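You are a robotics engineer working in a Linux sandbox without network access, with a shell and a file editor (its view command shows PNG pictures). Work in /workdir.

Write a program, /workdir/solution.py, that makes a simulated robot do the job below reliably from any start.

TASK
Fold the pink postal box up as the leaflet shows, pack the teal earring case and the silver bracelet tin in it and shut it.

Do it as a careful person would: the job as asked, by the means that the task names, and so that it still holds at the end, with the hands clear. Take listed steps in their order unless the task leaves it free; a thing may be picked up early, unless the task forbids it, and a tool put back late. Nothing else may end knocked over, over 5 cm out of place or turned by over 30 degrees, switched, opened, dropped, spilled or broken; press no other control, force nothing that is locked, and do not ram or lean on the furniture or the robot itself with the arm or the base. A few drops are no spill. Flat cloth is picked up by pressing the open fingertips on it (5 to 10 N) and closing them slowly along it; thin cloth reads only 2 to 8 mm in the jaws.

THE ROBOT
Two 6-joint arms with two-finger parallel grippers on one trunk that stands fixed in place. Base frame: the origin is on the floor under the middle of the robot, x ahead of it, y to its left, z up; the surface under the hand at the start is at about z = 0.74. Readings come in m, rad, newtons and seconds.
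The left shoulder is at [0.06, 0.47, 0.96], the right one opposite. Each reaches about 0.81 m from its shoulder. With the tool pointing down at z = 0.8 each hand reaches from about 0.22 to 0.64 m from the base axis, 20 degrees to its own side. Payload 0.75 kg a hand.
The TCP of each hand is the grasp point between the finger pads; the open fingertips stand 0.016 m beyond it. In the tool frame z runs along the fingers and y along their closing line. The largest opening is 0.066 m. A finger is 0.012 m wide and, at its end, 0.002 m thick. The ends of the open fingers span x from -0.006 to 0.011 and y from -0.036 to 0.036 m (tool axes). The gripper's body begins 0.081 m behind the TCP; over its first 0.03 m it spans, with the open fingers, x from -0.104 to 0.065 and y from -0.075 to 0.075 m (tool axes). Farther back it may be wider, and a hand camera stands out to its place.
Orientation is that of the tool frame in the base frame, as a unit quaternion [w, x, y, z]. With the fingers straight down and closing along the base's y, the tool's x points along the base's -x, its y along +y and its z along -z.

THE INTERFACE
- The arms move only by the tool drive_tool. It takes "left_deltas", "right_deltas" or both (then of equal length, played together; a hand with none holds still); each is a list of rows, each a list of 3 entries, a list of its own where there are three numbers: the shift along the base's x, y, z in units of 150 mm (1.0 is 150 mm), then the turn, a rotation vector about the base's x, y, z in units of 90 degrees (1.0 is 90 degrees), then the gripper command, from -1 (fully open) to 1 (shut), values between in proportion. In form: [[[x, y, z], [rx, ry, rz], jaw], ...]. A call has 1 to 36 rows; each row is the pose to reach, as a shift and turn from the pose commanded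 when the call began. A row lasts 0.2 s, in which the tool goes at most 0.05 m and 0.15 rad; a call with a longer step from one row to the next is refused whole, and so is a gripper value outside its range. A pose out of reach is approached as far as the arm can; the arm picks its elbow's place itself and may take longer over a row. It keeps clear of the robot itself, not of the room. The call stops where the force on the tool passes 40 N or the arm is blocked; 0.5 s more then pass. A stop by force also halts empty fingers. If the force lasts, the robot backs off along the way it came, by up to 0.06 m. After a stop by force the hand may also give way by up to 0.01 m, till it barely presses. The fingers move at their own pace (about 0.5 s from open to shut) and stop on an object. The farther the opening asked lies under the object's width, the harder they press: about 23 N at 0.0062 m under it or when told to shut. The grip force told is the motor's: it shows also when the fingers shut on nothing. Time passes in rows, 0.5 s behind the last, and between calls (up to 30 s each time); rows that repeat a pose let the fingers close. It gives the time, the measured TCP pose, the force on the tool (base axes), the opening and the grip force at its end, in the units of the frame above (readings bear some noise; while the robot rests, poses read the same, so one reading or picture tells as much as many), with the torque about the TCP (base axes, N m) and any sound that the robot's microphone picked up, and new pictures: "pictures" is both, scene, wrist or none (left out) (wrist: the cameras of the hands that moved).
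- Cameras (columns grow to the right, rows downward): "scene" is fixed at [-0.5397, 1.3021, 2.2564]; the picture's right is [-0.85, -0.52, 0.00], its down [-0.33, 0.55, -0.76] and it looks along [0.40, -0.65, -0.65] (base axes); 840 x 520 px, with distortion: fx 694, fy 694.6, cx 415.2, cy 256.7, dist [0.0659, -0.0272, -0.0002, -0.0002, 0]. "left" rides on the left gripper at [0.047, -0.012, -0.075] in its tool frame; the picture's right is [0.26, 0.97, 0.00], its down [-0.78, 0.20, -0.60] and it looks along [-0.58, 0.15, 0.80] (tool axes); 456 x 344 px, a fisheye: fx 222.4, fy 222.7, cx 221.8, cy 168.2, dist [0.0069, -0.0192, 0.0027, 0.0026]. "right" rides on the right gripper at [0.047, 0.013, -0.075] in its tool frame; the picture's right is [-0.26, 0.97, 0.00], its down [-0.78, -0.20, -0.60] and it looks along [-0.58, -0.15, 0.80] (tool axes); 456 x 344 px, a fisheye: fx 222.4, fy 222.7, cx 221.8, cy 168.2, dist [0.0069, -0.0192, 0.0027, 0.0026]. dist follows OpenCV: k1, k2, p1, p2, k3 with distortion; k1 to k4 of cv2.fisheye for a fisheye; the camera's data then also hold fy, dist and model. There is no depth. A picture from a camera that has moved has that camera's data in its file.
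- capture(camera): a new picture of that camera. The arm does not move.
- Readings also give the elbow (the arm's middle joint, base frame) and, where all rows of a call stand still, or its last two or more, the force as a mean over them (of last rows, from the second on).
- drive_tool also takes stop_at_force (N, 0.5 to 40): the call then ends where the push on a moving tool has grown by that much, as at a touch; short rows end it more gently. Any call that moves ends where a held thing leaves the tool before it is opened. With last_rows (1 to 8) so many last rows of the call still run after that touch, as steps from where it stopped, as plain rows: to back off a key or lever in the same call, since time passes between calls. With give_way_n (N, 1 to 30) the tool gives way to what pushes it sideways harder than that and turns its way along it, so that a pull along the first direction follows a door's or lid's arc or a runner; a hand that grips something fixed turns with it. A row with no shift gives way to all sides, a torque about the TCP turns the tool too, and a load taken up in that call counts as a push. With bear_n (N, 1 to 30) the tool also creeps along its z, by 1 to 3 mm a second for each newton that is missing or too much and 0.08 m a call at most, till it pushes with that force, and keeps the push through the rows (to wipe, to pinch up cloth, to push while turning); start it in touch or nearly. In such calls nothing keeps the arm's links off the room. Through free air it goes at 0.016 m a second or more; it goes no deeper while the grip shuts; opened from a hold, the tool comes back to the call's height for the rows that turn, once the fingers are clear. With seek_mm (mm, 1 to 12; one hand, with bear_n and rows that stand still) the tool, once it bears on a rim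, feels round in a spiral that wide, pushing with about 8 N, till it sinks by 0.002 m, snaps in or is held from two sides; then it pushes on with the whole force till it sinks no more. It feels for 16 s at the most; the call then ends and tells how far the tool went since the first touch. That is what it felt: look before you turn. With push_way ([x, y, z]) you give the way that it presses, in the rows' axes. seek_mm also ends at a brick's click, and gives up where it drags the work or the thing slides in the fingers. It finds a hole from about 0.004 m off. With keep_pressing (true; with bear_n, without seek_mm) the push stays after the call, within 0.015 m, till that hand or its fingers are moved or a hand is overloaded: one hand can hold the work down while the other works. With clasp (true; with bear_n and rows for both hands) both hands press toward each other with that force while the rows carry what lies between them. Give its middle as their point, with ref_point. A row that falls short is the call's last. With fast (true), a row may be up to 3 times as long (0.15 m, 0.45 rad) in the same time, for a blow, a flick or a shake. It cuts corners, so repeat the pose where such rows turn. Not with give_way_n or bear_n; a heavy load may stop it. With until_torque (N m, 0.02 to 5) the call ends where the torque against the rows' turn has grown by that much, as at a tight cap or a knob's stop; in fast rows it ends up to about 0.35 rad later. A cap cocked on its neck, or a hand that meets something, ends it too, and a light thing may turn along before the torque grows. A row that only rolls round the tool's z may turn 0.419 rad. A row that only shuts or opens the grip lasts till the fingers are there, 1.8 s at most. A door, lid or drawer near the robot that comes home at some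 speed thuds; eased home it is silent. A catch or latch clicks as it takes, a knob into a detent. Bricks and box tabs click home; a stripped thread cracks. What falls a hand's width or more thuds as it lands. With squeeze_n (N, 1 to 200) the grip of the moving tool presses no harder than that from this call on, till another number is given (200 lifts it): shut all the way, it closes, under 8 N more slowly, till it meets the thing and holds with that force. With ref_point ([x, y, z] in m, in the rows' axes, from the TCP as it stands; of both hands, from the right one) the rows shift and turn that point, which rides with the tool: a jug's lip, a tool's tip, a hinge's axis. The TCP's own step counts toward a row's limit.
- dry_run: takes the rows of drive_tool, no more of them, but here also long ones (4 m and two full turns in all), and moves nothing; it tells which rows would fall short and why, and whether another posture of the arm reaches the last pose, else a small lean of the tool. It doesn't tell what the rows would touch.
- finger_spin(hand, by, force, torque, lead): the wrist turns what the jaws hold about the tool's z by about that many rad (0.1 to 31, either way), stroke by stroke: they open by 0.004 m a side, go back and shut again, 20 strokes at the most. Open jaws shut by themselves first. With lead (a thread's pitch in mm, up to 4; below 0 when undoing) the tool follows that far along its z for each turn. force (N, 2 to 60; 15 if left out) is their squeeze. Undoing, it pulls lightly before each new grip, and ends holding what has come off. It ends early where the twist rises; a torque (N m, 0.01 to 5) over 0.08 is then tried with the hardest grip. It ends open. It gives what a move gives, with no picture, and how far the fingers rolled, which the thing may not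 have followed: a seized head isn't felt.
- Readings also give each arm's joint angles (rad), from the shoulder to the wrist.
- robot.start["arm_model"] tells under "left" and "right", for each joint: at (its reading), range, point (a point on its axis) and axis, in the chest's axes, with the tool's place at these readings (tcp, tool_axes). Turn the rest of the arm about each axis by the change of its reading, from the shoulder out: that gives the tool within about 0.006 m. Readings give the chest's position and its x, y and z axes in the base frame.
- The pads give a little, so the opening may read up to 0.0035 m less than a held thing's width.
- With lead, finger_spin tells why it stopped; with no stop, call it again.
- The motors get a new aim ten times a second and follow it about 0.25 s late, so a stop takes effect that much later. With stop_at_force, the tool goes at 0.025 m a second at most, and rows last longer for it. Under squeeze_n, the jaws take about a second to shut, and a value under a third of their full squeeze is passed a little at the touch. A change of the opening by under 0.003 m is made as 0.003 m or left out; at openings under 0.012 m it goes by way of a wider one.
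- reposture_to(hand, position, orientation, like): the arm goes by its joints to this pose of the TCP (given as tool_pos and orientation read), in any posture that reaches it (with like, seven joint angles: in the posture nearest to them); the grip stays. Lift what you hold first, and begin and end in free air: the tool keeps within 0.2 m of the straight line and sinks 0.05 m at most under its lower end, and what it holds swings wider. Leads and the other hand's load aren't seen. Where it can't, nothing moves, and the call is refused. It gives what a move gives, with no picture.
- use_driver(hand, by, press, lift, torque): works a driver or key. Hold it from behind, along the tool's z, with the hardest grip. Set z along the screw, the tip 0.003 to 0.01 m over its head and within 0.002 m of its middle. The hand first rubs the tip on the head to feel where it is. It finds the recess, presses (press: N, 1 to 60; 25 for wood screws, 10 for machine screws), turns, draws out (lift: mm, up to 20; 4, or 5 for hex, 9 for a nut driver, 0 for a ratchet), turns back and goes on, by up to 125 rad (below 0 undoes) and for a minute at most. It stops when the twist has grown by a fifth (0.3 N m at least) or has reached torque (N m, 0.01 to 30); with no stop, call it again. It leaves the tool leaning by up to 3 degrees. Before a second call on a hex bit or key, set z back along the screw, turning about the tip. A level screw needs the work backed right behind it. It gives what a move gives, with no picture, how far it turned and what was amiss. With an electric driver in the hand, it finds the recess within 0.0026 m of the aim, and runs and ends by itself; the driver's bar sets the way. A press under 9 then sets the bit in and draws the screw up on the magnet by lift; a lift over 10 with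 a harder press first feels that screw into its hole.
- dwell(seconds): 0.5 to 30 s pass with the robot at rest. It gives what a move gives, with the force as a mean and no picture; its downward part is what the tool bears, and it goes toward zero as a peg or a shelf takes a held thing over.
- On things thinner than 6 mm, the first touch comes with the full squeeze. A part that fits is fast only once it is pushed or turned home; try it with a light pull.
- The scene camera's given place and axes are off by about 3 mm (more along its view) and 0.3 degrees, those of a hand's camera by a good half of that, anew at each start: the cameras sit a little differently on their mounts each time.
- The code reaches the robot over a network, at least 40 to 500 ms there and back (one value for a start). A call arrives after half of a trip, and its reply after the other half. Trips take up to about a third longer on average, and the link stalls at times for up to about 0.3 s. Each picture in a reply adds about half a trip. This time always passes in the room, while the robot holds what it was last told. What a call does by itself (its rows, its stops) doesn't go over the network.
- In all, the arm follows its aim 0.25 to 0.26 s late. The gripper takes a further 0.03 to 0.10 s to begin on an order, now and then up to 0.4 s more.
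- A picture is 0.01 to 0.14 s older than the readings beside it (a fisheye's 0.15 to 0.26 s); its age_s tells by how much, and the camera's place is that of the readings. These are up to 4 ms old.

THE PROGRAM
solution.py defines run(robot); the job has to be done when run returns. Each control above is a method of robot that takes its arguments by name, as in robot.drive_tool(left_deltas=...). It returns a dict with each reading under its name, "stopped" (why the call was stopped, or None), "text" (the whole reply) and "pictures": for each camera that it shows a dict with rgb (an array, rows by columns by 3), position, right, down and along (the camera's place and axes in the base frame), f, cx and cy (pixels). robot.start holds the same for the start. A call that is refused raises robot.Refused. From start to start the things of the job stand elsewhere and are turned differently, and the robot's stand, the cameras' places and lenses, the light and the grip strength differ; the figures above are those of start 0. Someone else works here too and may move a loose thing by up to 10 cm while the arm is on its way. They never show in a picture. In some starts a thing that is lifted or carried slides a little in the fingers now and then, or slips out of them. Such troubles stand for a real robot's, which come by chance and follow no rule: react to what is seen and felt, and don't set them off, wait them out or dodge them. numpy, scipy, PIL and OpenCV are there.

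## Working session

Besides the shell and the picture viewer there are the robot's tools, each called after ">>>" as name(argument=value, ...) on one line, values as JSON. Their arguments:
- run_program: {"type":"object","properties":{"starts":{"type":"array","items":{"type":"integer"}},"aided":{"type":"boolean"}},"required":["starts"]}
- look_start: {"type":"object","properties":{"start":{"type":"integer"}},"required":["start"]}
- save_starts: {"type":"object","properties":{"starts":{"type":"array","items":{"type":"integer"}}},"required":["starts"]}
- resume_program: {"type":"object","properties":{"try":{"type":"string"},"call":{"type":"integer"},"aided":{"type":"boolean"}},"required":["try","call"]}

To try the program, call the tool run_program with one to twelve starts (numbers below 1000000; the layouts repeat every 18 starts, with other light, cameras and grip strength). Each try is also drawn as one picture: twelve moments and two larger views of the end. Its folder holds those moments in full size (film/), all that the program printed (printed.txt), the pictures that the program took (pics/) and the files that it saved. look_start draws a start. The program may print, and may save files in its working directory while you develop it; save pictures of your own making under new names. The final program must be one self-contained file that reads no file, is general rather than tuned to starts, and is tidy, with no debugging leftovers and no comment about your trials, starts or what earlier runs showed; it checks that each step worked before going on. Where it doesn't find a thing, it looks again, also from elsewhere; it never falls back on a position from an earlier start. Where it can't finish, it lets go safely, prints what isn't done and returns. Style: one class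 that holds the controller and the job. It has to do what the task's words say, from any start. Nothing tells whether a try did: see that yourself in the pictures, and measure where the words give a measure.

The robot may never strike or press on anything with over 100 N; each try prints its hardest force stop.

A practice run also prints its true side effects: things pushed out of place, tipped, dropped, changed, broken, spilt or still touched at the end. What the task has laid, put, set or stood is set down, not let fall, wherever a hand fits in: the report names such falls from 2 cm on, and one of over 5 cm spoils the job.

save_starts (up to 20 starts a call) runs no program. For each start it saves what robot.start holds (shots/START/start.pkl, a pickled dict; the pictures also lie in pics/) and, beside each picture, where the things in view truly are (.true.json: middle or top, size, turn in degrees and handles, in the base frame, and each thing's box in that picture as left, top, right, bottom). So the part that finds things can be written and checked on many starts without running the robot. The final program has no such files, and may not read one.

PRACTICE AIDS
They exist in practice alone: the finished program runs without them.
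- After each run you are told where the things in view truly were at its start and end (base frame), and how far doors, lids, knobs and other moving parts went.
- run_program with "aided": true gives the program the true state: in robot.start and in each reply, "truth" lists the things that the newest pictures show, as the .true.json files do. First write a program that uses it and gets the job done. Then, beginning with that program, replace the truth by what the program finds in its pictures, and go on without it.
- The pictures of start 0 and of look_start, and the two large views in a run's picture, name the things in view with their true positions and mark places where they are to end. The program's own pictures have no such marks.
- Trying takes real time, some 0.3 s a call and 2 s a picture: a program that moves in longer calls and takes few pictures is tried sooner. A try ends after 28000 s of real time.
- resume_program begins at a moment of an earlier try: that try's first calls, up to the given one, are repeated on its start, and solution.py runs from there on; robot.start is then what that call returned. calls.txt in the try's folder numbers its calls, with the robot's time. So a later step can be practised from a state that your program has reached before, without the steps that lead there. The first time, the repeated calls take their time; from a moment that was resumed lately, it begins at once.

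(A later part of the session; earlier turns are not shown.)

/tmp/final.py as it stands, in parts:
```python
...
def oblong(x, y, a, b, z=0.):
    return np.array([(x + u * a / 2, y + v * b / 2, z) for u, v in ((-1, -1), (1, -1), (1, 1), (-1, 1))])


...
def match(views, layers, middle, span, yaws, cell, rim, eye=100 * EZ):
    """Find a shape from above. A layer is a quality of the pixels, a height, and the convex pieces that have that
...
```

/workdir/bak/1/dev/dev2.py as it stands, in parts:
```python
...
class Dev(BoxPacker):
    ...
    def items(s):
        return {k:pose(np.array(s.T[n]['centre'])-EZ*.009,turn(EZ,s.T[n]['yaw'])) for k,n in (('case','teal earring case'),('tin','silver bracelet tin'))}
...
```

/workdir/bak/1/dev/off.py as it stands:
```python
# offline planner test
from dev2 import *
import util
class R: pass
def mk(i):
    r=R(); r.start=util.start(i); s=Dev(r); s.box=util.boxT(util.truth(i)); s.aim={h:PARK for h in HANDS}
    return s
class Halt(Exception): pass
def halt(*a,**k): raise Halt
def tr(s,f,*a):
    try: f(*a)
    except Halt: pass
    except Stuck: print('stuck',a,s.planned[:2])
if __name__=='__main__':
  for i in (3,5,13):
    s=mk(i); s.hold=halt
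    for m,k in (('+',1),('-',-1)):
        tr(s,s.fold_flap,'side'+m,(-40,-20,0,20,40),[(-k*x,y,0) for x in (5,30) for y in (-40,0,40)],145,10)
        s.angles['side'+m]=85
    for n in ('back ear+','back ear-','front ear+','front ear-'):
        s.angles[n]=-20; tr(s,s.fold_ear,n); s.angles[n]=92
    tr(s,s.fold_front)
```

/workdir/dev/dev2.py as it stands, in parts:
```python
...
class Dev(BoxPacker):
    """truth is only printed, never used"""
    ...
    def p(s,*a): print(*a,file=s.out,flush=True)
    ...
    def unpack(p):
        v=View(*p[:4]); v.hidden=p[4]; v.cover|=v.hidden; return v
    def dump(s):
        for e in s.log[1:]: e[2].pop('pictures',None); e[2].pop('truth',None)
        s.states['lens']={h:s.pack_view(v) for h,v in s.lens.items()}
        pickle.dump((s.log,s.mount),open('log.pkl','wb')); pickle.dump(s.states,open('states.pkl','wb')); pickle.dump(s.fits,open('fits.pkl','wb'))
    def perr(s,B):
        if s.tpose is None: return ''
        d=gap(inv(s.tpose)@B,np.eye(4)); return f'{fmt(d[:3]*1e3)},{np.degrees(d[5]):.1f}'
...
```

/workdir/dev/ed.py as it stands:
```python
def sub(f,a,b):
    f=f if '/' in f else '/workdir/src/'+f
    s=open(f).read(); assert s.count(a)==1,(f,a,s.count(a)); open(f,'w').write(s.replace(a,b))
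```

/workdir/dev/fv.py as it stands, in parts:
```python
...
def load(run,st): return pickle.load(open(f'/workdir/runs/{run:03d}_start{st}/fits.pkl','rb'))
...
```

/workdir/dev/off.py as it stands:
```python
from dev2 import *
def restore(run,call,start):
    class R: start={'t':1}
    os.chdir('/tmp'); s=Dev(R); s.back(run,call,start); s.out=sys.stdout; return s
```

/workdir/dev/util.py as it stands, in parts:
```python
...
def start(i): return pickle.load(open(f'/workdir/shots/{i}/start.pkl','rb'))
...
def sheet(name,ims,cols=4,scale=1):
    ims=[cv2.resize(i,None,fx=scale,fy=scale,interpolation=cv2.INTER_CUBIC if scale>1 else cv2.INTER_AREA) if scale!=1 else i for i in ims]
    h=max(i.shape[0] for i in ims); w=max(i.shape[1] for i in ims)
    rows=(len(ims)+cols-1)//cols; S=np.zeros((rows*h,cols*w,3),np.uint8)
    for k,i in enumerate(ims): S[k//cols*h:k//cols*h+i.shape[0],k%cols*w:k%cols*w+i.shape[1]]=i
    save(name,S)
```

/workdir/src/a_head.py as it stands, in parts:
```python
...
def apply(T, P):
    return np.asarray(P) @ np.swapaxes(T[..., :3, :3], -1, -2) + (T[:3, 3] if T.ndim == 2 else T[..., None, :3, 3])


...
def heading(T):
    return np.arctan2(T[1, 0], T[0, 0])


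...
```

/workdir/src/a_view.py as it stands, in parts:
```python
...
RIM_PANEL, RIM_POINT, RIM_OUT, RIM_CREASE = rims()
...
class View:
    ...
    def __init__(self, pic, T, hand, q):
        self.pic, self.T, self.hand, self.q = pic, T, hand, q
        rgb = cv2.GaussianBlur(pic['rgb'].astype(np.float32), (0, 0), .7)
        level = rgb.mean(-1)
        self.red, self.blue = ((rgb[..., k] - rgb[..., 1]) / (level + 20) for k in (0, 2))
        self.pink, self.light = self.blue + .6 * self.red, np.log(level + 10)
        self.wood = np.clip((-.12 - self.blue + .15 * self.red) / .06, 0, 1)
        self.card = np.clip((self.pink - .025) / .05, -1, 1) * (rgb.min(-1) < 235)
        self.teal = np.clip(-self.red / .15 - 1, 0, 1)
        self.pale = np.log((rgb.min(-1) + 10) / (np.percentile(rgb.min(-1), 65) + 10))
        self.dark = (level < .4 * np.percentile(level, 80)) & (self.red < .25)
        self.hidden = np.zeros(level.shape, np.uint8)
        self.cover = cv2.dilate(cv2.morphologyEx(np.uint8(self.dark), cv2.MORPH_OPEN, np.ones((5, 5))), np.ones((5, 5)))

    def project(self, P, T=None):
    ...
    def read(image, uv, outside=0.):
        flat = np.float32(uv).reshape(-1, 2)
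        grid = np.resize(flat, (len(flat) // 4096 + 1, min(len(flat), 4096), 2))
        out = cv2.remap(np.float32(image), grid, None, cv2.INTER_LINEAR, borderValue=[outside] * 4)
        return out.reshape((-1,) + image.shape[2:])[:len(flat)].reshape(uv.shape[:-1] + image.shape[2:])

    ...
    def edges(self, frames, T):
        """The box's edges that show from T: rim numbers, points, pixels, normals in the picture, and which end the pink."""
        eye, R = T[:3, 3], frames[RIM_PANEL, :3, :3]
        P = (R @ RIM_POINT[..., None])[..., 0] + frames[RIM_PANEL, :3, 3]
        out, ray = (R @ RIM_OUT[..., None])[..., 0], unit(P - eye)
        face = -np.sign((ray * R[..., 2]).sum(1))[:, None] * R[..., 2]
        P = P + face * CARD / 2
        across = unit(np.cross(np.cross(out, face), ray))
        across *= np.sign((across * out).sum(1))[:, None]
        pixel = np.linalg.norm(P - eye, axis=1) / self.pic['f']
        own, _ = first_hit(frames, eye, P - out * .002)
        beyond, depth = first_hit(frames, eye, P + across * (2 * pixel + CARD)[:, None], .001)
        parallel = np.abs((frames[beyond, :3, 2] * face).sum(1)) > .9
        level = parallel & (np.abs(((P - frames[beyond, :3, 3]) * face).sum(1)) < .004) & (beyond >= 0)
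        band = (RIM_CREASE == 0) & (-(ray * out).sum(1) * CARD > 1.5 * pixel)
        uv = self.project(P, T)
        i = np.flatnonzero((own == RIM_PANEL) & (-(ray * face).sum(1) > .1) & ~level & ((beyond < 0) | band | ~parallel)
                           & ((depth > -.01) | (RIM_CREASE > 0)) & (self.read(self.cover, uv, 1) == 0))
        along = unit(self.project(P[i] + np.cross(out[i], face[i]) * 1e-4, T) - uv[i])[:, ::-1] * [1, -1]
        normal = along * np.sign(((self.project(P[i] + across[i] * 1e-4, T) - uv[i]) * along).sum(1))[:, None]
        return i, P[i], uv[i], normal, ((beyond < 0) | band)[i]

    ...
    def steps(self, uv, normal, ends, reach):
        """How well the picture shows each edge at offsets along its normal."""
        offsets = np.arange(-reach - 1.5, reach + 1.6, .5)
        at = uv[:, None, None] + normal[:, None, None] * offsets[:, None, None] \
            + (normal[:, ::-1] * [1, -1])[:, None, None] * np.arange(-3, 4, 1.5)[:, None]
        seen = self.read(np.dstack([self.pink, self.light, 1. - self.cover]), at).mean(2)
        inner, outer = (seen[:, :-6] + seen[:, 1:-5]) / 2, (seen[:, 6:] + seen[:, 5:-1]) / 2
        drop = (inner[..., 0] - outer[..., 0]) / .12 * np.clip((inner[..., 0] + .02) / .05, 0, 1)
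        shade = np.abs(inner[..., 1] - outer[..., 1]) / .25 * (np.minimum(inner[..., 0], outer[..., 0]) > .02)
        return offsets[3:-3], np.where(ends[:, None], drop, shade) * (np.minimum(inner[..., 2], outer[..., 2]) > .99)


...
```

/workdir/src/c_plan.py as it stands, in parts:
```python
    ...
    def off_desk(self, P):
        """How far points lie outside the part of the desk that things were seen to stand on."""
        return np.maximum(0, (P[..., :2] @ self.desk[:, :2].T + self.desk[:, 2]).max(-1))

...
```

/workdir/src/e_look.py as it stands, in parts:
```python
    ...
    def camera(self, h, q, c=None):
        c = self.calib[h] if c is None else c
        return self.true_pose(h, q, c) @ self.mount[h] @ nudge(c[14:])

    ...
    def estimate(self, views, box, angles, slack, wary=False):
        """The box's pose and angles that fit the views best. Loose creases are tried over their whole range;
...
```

View /workdir/pics/viz.png

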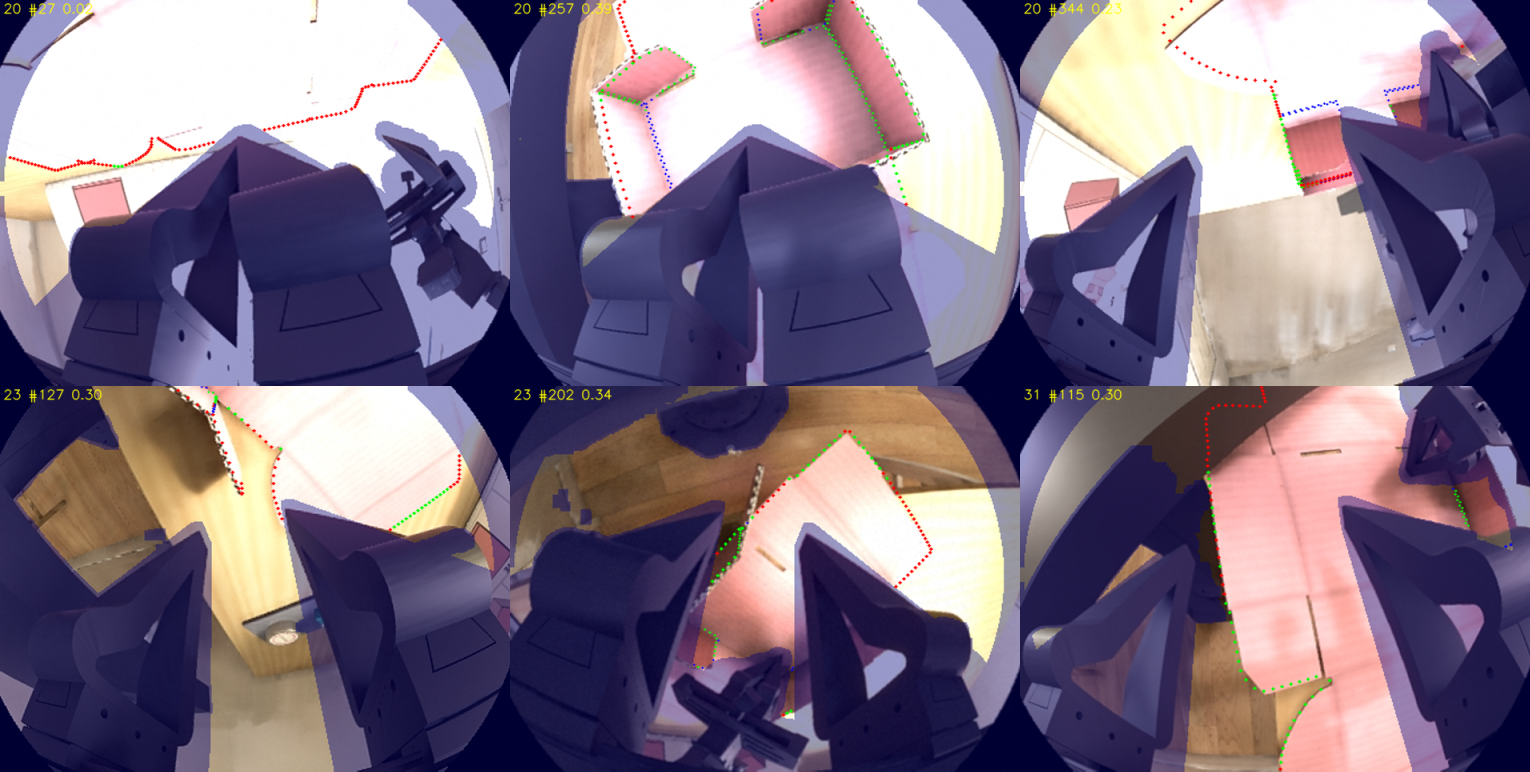

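```bash
cd /workdir; cat > /tmp/x.py <<'EOF'
from ed import sub
sub('a_view.py',"""        self.card = np.clip((self.pink - .025) / .05, -1, 1) * (rgb.min(-1) < 235)
""","""        self.glare = np.clip((rgb[..., 0] - 246) / 6, 0, 1)
        self.card = np.clip((self.pink - .025) / .05, -1, 1)
        self.card[(self.card < 0) & (self.glare > 0) & (rgb.min(-1) > 215)] = 0
""")
sub('a_view.py',"""        self.cover = cv2.dilate(cv2.morphologyEx(np.uint8(self.dark), cv2.MORPH_OPEN, np.ones((5, 5))), np.ones((5, 5)))
""","""        self.cover = cv2.dilate(cv2.morphologyEx(np.uint8(self.dark), cv2.MORPH_OPEN, np.ones((5, 5))), np.ones((5, 5))) \\
            | cv2.erode(np.uint8(rgb.min(-1) > 238), np.ones((11, 11)))
""")
sub('a_view.py',"""        i = np.flatnonzero((own == RIM_PANEL) & (-(ray * face).sum(1) > .1) & ~level & ((beyond < 0) | band | ~parallel)
                           & ((depth > -.01) | (RIM_CREASE > 0)) & (self.read(self.cover, uv, 1) == 0))
""","""        covered = sum(self.read(self.cover, self.project(P + across * k * pixel[:, None], T), 1) for k in (-2.5, 2.5))
        i = np.flatnonzero((own == RIM_PANEL) & (-(ray * face).sum(1) > .1) & ~level & ((beyond < 0) | band | ~parallel)
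                           & ((depth > -.01) | (RIM_CREASE > 0)) & (covered == 0))
""")
sub('a_view.py',"""np.dstack([self.pink, self.light, 1. - self.cover]), at)""","""np.dstack([self.pink, self.light, 1. - self.cover, self.glare]), at)""")
sub('a_view.py',"""np.clip((inner[..., 0] + .02) / .05, 0, 1)""","""np.clip((inner[..., 0] + .02 + .1 * inner[..., 3]) / .05, 0, 1)""")
EOF
PYTHONPATH=dev python3 /tmp/x.py
cat > dev/ev.py <<'EOF'
# ev.py run start... : refit the looks/inspects of a run with the present code
from off import *
class R: start={'t':1}
run=int(sys.argv[1]); lim=float(os.environ.get('LIM',.6))
for st in sys.argv[2:]:
    fits=pickle.load(open(f'/workdir/runs/{run:03d}_start{st}/fits.pkl','rb')); os.chdir('/tmp'); s=Dev(R); rows=[]
    for f in fits:
        if f['what'] not in('look','inspect') or f['tpose'] is None: continue
        V=[Dev.unpack(v) for v in f['views']]; s.box,s.angles,s.loose,s.tpose=f['box'],f['angles'],f['loose'],f['tpose']; s.locked=ROLLED if f['angles']['inner']>89 else {}
        o=Fit(**f['fit']); n=s.estimate(V,s.box,s.angles,.004 if f['what']=='look' else .008)
        B=lambda x: V[0].T@inv(x.cameras[0])@x.box if f['what']=='look' else x.box
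        rows.append((o.share,n.share,np.linalg.norm(gap(B(o),B(n))[:2])*1e3))
        if min(o.share,n.share)<lim or rows[-1][2]>2: print(st,f['what'],f['n'],f'old {o.share:.2f} {o.count} {s.perr(B(o))}  new {n.share:.2f} {n.count} {s.perr(B(n))}')
    print(st,'mean',np.mean(rows,0))
EOF
cd dev; time LIM=.5 python3 ev.py 85 20 23 21 31
```

```text
20 look 27 old 0.02 2 1,5,-0,-1.1  new 0.71 42 1,4,-0,-1.2
20 look 37 old 0.14 10 1,5,0,-1.6  new 0.59 16 -1,5,1,-1.6
20 look 46 old 0.50 60 -1,5,0,-2.0  new 0.80 53 -1,5,0,-1.9
20 look 98 old 0.46 73 -7,4,4,-0.8  new 0.69 71 -6,4,4,-0.8
20 look 257 old 0.39 101 2,1,2,-1.7  new 0.48 90 2,1,1,-1.5
20 look 311 old 0.43 52 1,-2,4,-1.0  new 0.55 53 0,-2,4,-0.9
20 look 327 old 0.34 34 -1,2,1,-1.9  new 0.62 40 -0,2,1,-1.7
20 look 344 old 0.23 22 -7,4,0,-2.3  new 0.38 28 -7,4,0,-2.2
20 look 358 old 0.22 20 -6,4,-0,-1.9  new 0.40 27 -6,4,0,-1.9
20 look 373 old 0.25 22 -7,2,-0,-2.3  new 0.39 27 -7,2,-0,-2.2
20 mean [0.678 0.78  0.245]
23 look 64 old 0.68 52 7,6,-0,1.0  new 0.81 56 6,2,-0,0.7
23 look 90 old 0.38 38 7,-4,-0,1.3  new 0.68 57 6,-5,1,0.5
23 inspect 99 old 0.44 280 4,-2,0,1.2  new 0.53 301 4,-1,0,1.1
23 inspect 104 old 0.46 300 2,-3,0,1.2  new 0.77 428 2,-3,0,0.9
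23 look 110 old 0.56 53 3,-2,0,1.2  new 0.87 71 3,1,-0,1.9
23 look 113 old 0.43 42 5,-5,-0,1.3  new 0.66 50 4,-4,-0,0.2
23 look 123 old 0.53 63 2,-5,-1,1.0  new 0.88 84 2,-3,-1,1.5
23 look 127 old 0.30 28 6,-5,-0,1.0  new 0.66 47 5,-5,0,0.4
23 look 151 old 0.35 36 7,-4,-1,0.9  new 0.66 54 6,-4,0,0.2
23 look 187 old 0.42 48 4,-3,-0,1.4  new 0.71 65 4,-2,-1,1.4
23 look 202 old 0.34 39 4,-5,-0,1.4  new 0.64 52 4,-3,-1,1.4
23 look 217 old 0.42 60 4,-3,-0,1.1  new 0.68 76 4,-3,-0,1.1
23 look 231 old 0.33 43 4,-4,-0,1.2  new 0.54 49 4,-2,-1,1.3
23 look 248 old 0.37 45 4,-4,-0,1.2  new 0.62 52 4,-3,-1,1.2
23 mean [0.62  0.758 0.826]
21 look 62 old 0.57 50 3,1,1,0.1  new 0.47 47 3,-0,0,0.3
21 look 423 old 0.44 109 3,-3,-0,0.1  new 0.49 110 3,-3,0,0.1
21 look 449 old 0.47 111 3,-3,-0,0.2  new 0.50 110 3,-3,-0,0.2
21 look 470 old 0.48 83 3,-4,-0,0.3  new 0.50 82 4,-4,-0,0.2
21 mean [0.802 0.837 0.213]
31 look 52 old 0.46 48 2,-1,-0,-0.3  new 0.56 52 2,-1,-0,-0.3
31 look 115 old 0.30 31 3,2,0,-0.9  new 0.31 30 3,2,0,-1.0
31 look 560 old 0.47 98 -1,-1,1,-0.3  new 0.54 97 -1,-1,1,-0.5
31 inspect 600 old 0.77 171 -1,-2,0,-0.8  new 0.10 35 -14,96,0,-14.8
31 inspect 619 old 0.74 593 1,1,0,-0.0  new 0.08 74 -13,133,0,-10.7
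31 mean [0.786 0.804 2.663]
real	1m30.481s
user	1m30.141s
sys	0m1.630s
```

```bash
cd /workdir/dev; python3 fv.py 85,20,257 85,20,344 85,23,99 85,21,423 85,21,62
```

```text
(no output)
```

View /workdir/pics/viz.png

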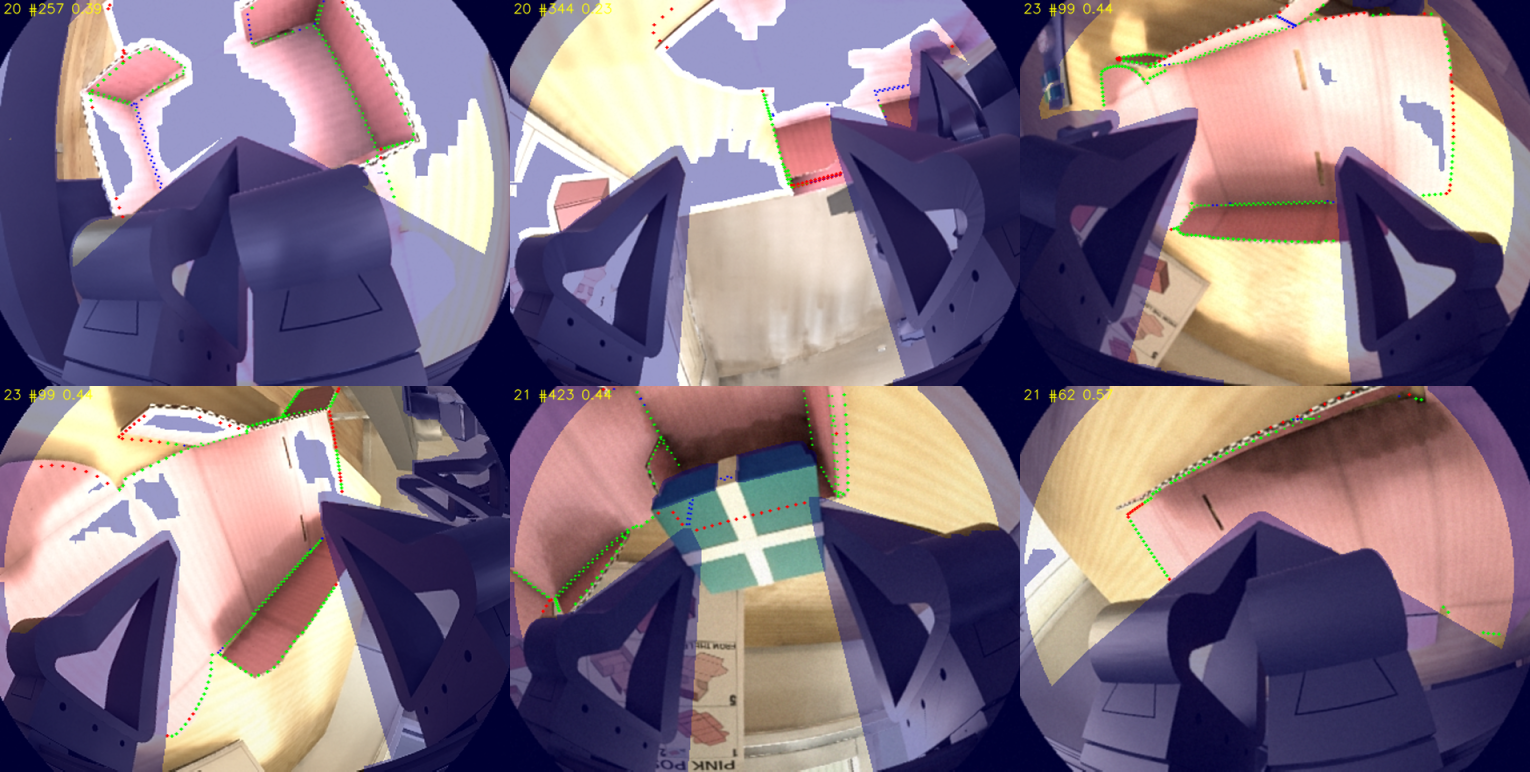

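```bash
cd /workdir/dev; cat > q.py <<'EOF'
from off import *
import util
ims=[]
for st in (20,21,23,24,31):
    fits=pickle.load(open(f'/workdir/runs/085_start{st}/fits.pkl','rb'))
    sts=pickle.load(open(f'/workdir/runs/085_start{st}/states.pkl','rb')); ks=sorted(k for k in sts if k!='lens'); s=restore(85,ks[0],st)
    V=[Dev.unpack(f['views'][0]) for f in fits if f['what']=='sight'][:8]
    res=.004; X,Y=np.meshgrid(np.arange(1.2,-.1,-res),np.arange(.95,-.95,-res),indexing='ij'); G=np.stack([X,Y,0*X+TABLE],-1)
    acc=0
    for v in V:
        uv=v.project(G); m=v.read(1.-v.hidden,uv)[...,None]; acc=acc+np.dstack([v.read(v.pic['rgb'],uv)*m,m])
    im=np.uint8(acc[...,:3]/(acc[...,3:]+1e-3)).copy()
    off=s.off_desk(G); im[(off>0)&(off<.005)]=(0,0,255)
    px=lambda P: np.int32(np.c_[(.95-P[:,1])/res,(1.2-P[:,0])/res])
    for k in ks[1:]:
        b=pickle.loads(sts[k])['box']; cv2.polylines(im,[px(apply(b,np.array([[0,-.06,0],[0,.233,0]])))],False,(0,160,0),1)
    cv2.putText(im,str(st),(4,16),0,.55,(255,255,0),1); ims.append(im)
util.sheet('viz',ims,cols=3)
EOF
python3 q.py; python3 - <<'EOF'
import json
for t in json.load(open('/workdir/shots/4/pics/000_scene.true.json'))['things']: print({k:v for k,v in t.items() if k in('name','centre','size','yaw')})
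EOF
```

```text
{'name': 'pink postal box', 'centre': [0.321, 0.15, 0.741], 'size': [0.173, 0.123, 0.003], 'yaw': -161.0}
{'name': 'teal earring case', 'centre': [0.659, -0.179, 0.757], 'size': [0.054, 0.054, 0.018], 'yaw': 65.0}
{'name': 'pink postal box inside', 'size': [0.146, 0.086], 'yaw': -161.0}
{'name': 'silver bracelet tin', 'centre': [0.583, -0.132, 0.757], 'size': [0.056, 0.056, 0.018], 'yaw': 59.0}
{'name': 'pink postal box back wall', 'centre': [0.351, 0.064, 0.741]}
{'name': 'pink postal box front wall', 'centre': [0.292, 0.235, 0.741]}
{'name': 'pink postal box left side', 'centre': [0.431, 0.188, 0.741]}
{'name': 'pink postal box right side', 'centre': [0.212, 0.112, 0.741]}
{'name': 'pink postal box wall top', 'centre': [0.281, 0.266, 0.741]}
{'name': 'pink postal box left back ear', 'centre': [0.459, 0.105, 0.741]}
{'name': 'pink postal box right back ear', 'centre': [0.241, 0.029, 0.741]}
{'name': 'pink postal box left front ear', 'centre': [0.402, 0.27, 0.741]}
{'name': 'pink postal box right front ear', 'centre': [0.184, 0.195, 0.741]}
{'name': 'pink postal box lid', 'centre': [0.379, -0.017, 0.741]}
{'name': 'pink postal box inner wall', 'centre': [0.271, 0.296, 0.741]}
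{'name': 'pink postal box left lid wing', 'centre': [0.477, 0.014, 0.741]}
```

View /workdir/pics/viz.png

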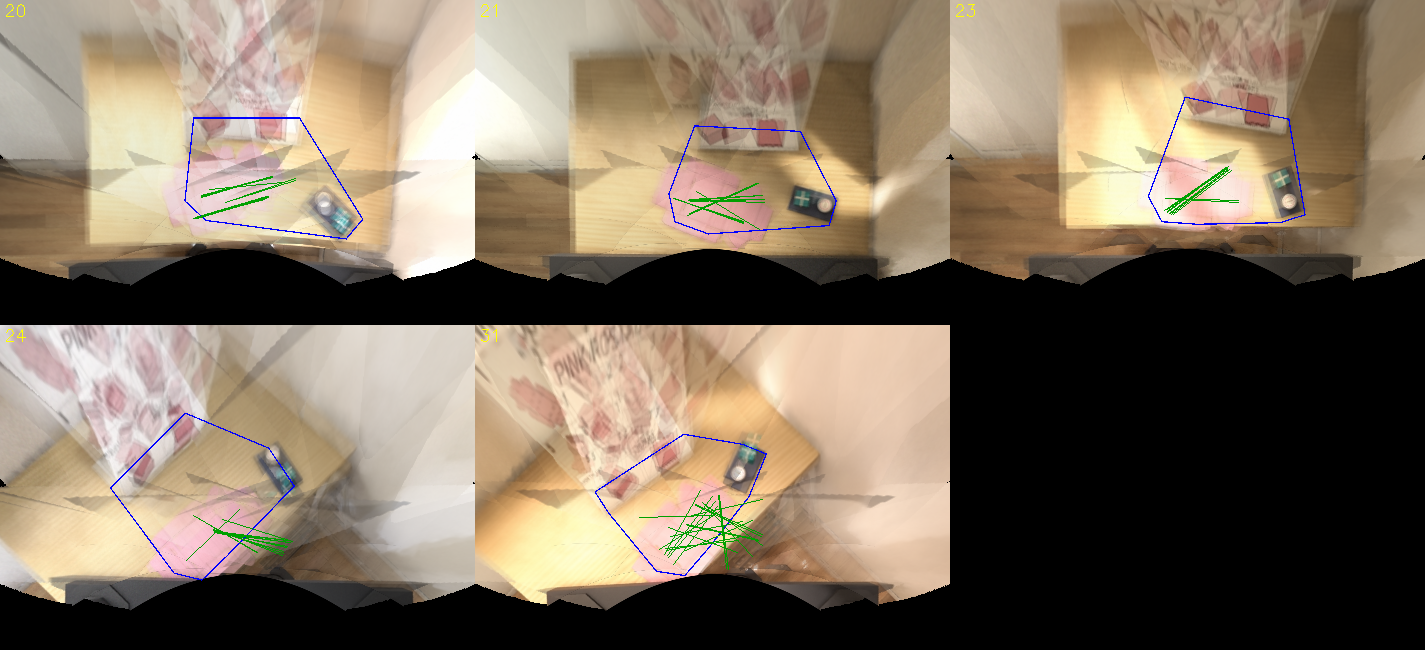

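```bash
cd /workdir/dev; cat > q.py <<'EOF'
from off import *
import util
ims=[]; seen=set()
for d in sorted(glob.glob('/workdir/runs/0[5-9]*'))[::-1]:
    st=int(d.split('start')[1])
    if st in seen or not os.path.exists(d+'/fits.pkl'): continue
    fits=pickle.load(open(d+'/fits.pkl','rb'))
    P=[f['views'][0] for f in fits if f['what']=='sight'][:8]
    if len(P)<8 or P[0][1][2,3]<1.1: continue
    seen.add(st); pickle.dump(P,open(f'/tmp/survey_{st}.pkl','wb'))
print(sorted(seen))
EOF
python3 q.py; cat > q2.py <<'EOF'
from off import *
import util
ims=[]
for f in sorted(glob.glob('/tmp/survey_*.pkl'),key=lambda f:int(f[12:-4])):
    V=[Dev.unpack(p) for p in pickle.load(open(f,'rb'))]
    res=.006; X,Y=np.meshgrid(np.arange(1.2,-.1,-res),np.arange(.95,-.95,-res),indexing='ij'); G=np.stack([X,Y,0*X+TABLE],-1)
    acc=0
    ql=lambda v: np.maximum(v.wood*np.clip(1.5-(v.red+.45*v.blue)/.1,0,1)*np.clip((v.light-np.percentile(v.light,80)+.9)/.4,0,1),np.maximum(v.card,0)*~v.dark)
    for v in V:
        uv=v.project(G); m=v.read(1.-v.hidden,uv)[...,None]; acc=acc+np.dstack([v.read(v.pic['rgb'],uv)*m,m])
    im=np.uint8(acc[...,:3]/(acc[...,3:]+1e-3)).copy()
    t=time.time(); T,c=match(V,[(ql,TABLE,[oblong(0,0,.8,1.2)])],(.6,0),(.25,.45),np.radians(np.arange(-60,61,1.5)),.008,.04)
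    px=lambda P: np.int32(np.c_[(.95-P[:,1])/res,(1.2-P[:,0])/res])
    cv2.polylines(im,[px(apply(T,oblong(0,0,.8,1.2)))],True,(0,0,255),1)
    cv2.putText(im,f'{f[12:-4]} {c:.2f} {time.time()-t:.1f}',(4,16),0,.55,(255,0,0),1); ims.append(im)
util.sheet('viz',ims,cols=5)
EOF
python3 q2.py
```

```text
[0, 1, 2, 3, 4, 10, 20, 21, 23, 24, 31]
```

View /workdir/pics/viz.png

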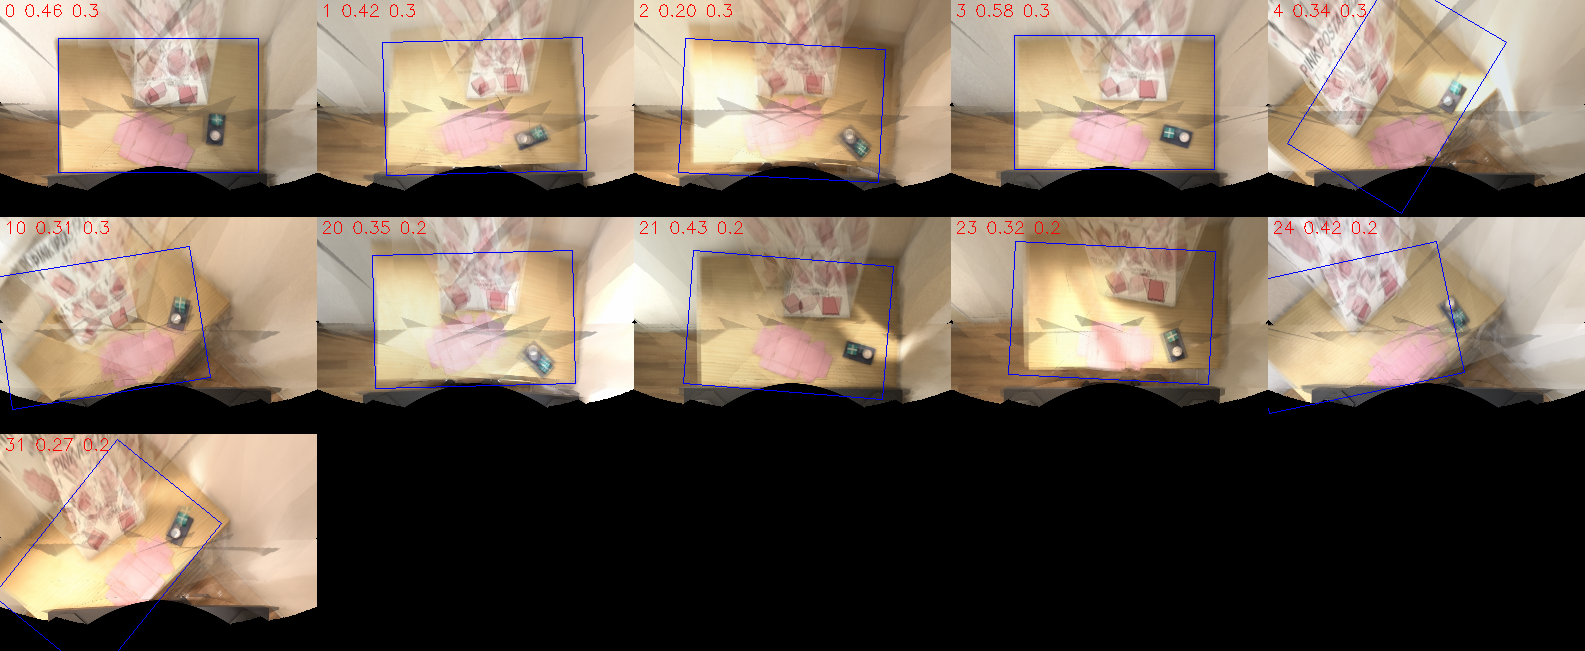

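```bash
cd /workdir/dev; cat > q2.py <<'EOF'
from off import *
import util
ims=[]
def edgy(v):
    g=sum(k*np.hypot(*np.gradient(cv2.GaussianBlur(a,(0,0),1))) for a,k in ((v.light,8),(v.blue,25)))
    return np.tanh(g)*(v.cover==0)
for f in sorted(glob.glob('/tmp/survey_*.pkl'),key=lambda f:int(f[12:-4])):
    V=[Dev.unpack(p) for p in pickle.load(open(f,'rb'))]
    res=.006; X,Y=np.meshgrid(np.arange(1.2,-.1,-res),np.arange(.95,-.95,-res),indexing='ij'); G=np.stack([X,Y,0*X+TABLE],-1)
    acc=0
    for v in V:
        uv=v.project(G); m=v.read(1.-v.hidden,uv)[...,None]; acc=acc+np.dstack([v.read(v.pic['rgb'],uv)*m,m])
    im=np.uint8(acc[...,:3]/(acc[...,3:]+1e-3)).copy()
    rim=[oblong(-.4,0,.008,1.2),oblong(.4,0,.008,1.2),oblong(0,-.6,.8,.008),oblong(0,.6,.8,.008)]
    t=time.time(); T,c=match(V,[(edgy,TABLE,rim)],(.6,0),(.25,.45),np.radians(np.arange(-60,61,1.)),.007,.025)
    px=lambda P: np.int32(np.c_[(.95-P[:,1])/res,(1.2-P[:,0])/res])
    cv2.polylines(im,[px(apply(T,oblong(0,0,.8,1.2)))],True,(0,0,255),1)
    cv2.putText(im,f'{f[12:-4]} {c:.2f} {time.time()-t:.1f} {np.degrees(heading(T)):.0f}',(4,16),0,.55,(255,0,0),1); ims.append(im)
util.sheet('viz',ims,cols=4,scale=1.2)
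EOF
python3 q2.py
```

```text
(no output)
```

View /workdir/pics/viz.png

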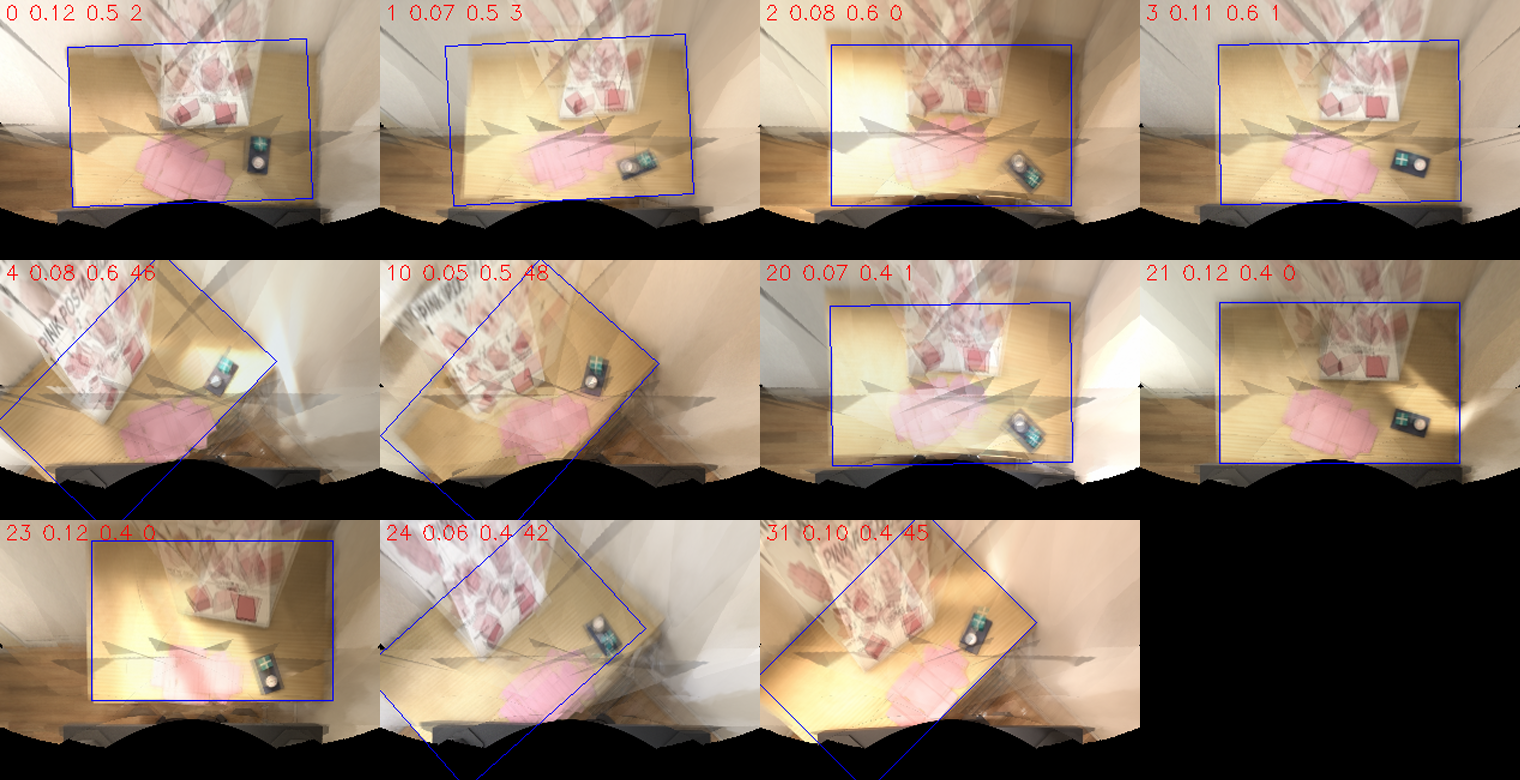

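```bash
cd /workdir/dev; cat > q.py <<'EOF'
from off import *
import util
seen=set()
for d in sorted(glob.glob('/workdir/runs/0[5-9]*'))[::-1]:
    st=int(d.split('start')[1])
    if st in seen or not os.path.exists(d+'/fits.pkl'): continue
    fits=pickle.load(open(d+'/fits.pkl','rb'))
    P=[f['views'][0] for f in fits if f['what']=='sight']
    if len(P)<8 or P[0][1][2,3]<1.1: continue
    sts=pickle.load(open(d+'/states.pkl','rb')); ks=sorted(k for k in sts if k!='lens')
    if not ks: continue
    s=restore(int(d.split('/')[-1][:3]),ks[0],st)
    P=[(p[0],s.camera(p[2],p[3]))+p[2:] for p in P]
    seen.add(st); pickle.dump(P,open(f'/tmp/survey_{st}.pkl','wb'))
print(sorted(seen))
EOF
python3 q.py; sed -i 's/for p in pickle.load(open(f,.rb.))\]/for p in pickle.load(open(f,"rb"))[:int(sys.argv[1])]]/; s/    px=lambda P/    print(f[12:-4],[[round(match(V,[(edgy,TABLE,[oblong(-a\/2,0,.008,b),oblong(a\/2,0,.008,b),oblong(0,-b\/2,a,.008),oblong(0,b\/2,a,.008)])],T[:2,3],.04,heading(T)+np.radians([-1,0,1]),.007,.025)[1]*100) for a in (.76,.78,.8,.82)] for b in (1.18,1.2,1.22)])\n    px=lambda P/' q2.py; python3 q2.py 30
```

```text
[0, 1, 2, 3, 4, 10, 20, 21, 23, 24, 31]
0 [[10, 10, 9, 9], [12, 12, 12, 11], [12, 11, 11, 10]]
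1 [[14, 15, 17, 16], [17, 18, 20, 19], [14, 15, 18, 16]]
2 [[12, 12, 14, 13], [13, 14, 16, 15], [13, 13, 15, 15]]
3 [[12, 8, 9, 8], [14, 10, 11, 10], [14, 10, 11, 10]]
4 [[7, 7, 7, 7], [10, 10, 10, 10], [8, 7, 7, 10]]
10 [[9, 10, 10, 9], [10, 11, 11, 10], [8, 9, 9, 11]]
20 [[9, 9, 11, 10], [14, 14, 15, 15], [10, 10, 12, 11]]
21 [[10, 9, 10, 8], [12, 10, 11, 10], [11, 10, 11, 9]]
23 [[9, 9, 9, 11], [9, 9, 9, 11], [13, 13, 13, 14]]
24 [[10, 9, 11, 10], [12, 11, 13, 12], [11, 12, 13, 13]]
31 [[10, 10, 11, 11], [13, 12, 14, 14], [11, 11, 14, 14]]
```

View /workdir/pics/viz.png

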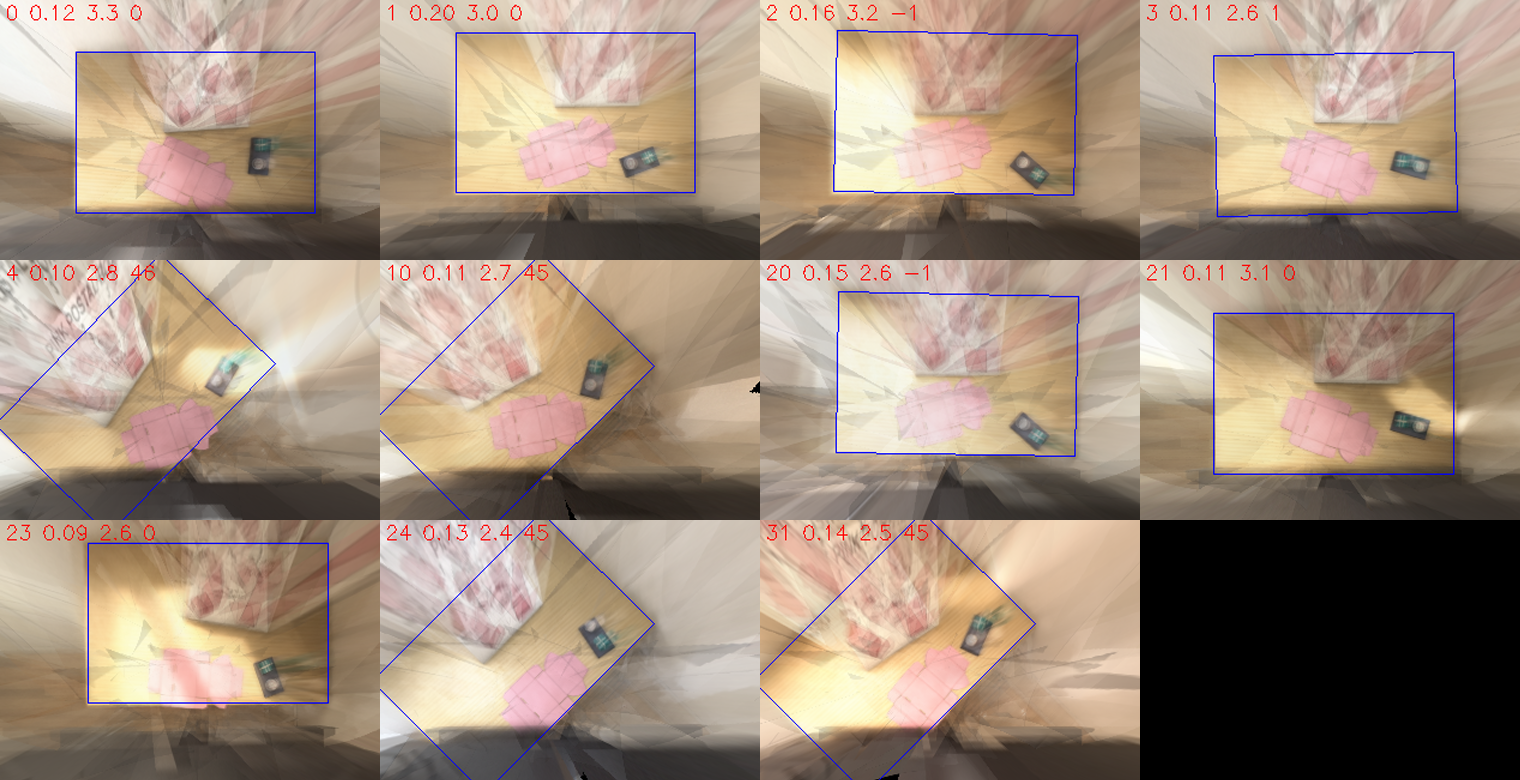

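```bash
cd /workdir; grep -h ">>" runs/085_*/detail.txt | sed 's/^ *>> [0-9]* //' | sed 's/[0-9.]\+/N/g' | sort | uniq -c | sort -rn | head -20; python3 - <<'EOF'
import pickle,sys
sys.path.insert(0,'/workdir/dev')
from dev2 import *
for st in (21,24,31):
    log,_=pickle.load(open(f'/workdir/runs/085_start{st}/log.pkl','rb'))
    for e in log[1:]:
        t=e[2].get('text','')
        if 'short' in t: print(st,e[3]['n'],[l for l in t.split('\n') if 'short' in l][0][:330])
print(np.array(log[0][2]['arm_model']['right']['range']).T, np.array(log[0][2]['arm_model']['left']['range']).T)
EOF
cat runs/085_start31/printed.txt | cut -c1-250
```

```text
      4 heard: click, click
      2 left hand out of reach, approached as far as the arm can: row N (row N: joint N at its end (N is at the shoulder); short by N m and N rad)
      1 stopped in row N (right hand): the force on the tool passed its limit at N N (the readings are from after the stop); the commanded pose is now the me
      1 stopped in row N (left hand): the force on the tool passed its limit at N N (the readings are from after the stop); the commanded pose is now the mea
      1 right hand out of reach, approached as far as the arm can: row N (row N: the arm would meet the other arm; short by N m and N rad)
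      1 right hand out of reach, approached as far as the arm can: row N (row N: joint N at its end (N is at the shoulder); short by N m and N rad)
      1 left hand out of reach, approached as far as the arm can: row N (row N: the arm would meet the other arm; short by N m and N rad)
21 298 left hand out of reach, approached as far as the arm can: row 9 (row 9: joint 6 at its end (1 is at the shoulder); short by 0.012 m and 0.105 rad)
24 249 right hand out of reach, approached as far as the arm can: row 1 (row 1: the arm would meet the other arm; short by 0.004 m and 0.0 rad)
24 275 left hand out of reach, approached as far as the arm can: row 8 (row 8: joint 6 at its end (1 is at the shoulder); short by 0.007 m and 0.07 rad)
31 611 right hand out of reach, approached as far as the arm can: row 1 (row 1: joint 2 at its end (1 is at the shoulder); short by 0.008 m and 0.087 rad)
31 646 left hand out of reach, approached as far as the arm can: row 8 (row 8: the arm would meet the other arm; short by 0.004 m and 0.017 rad)
[[-3.054 -1.815  0.     0.035 -3.054 -1.833 -3.054]
 [ 3.054  1.222  0.     3.107  3.054  2.199  3.054]] [[-3.054 -1.815  0.     0.035 -3.054 -1.833 -3.054]
 [ 3.054  1.222  0.     3.107  3.054  2.199  3.054]]
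raising a side: stopped in row 5 (left hand): the force on the tool passed its limit at 40 N (the readings are from after the stop); the commanded pose is now the measured one
raising a side: stopped in row 6 (right hand): the force on the tool passed its limit at 40 N (the readings are from after the stop); the commanded pose is now the measured one
raising a side: the box is not where it was
packing the earring case: the earring case is not where it was
shutting the lid: the arm fell short
shutting the lid: the arm fell short
drawing back: refused: it found no way there; nothing moved
drawing back: refused: it found no way there; nothing moved
drawing back: refused: it found no way there; nothing moved
Given up: the hands do not come free. Not done: shutting the lid
drawing back: refused: it found no way there; nothing moved
```

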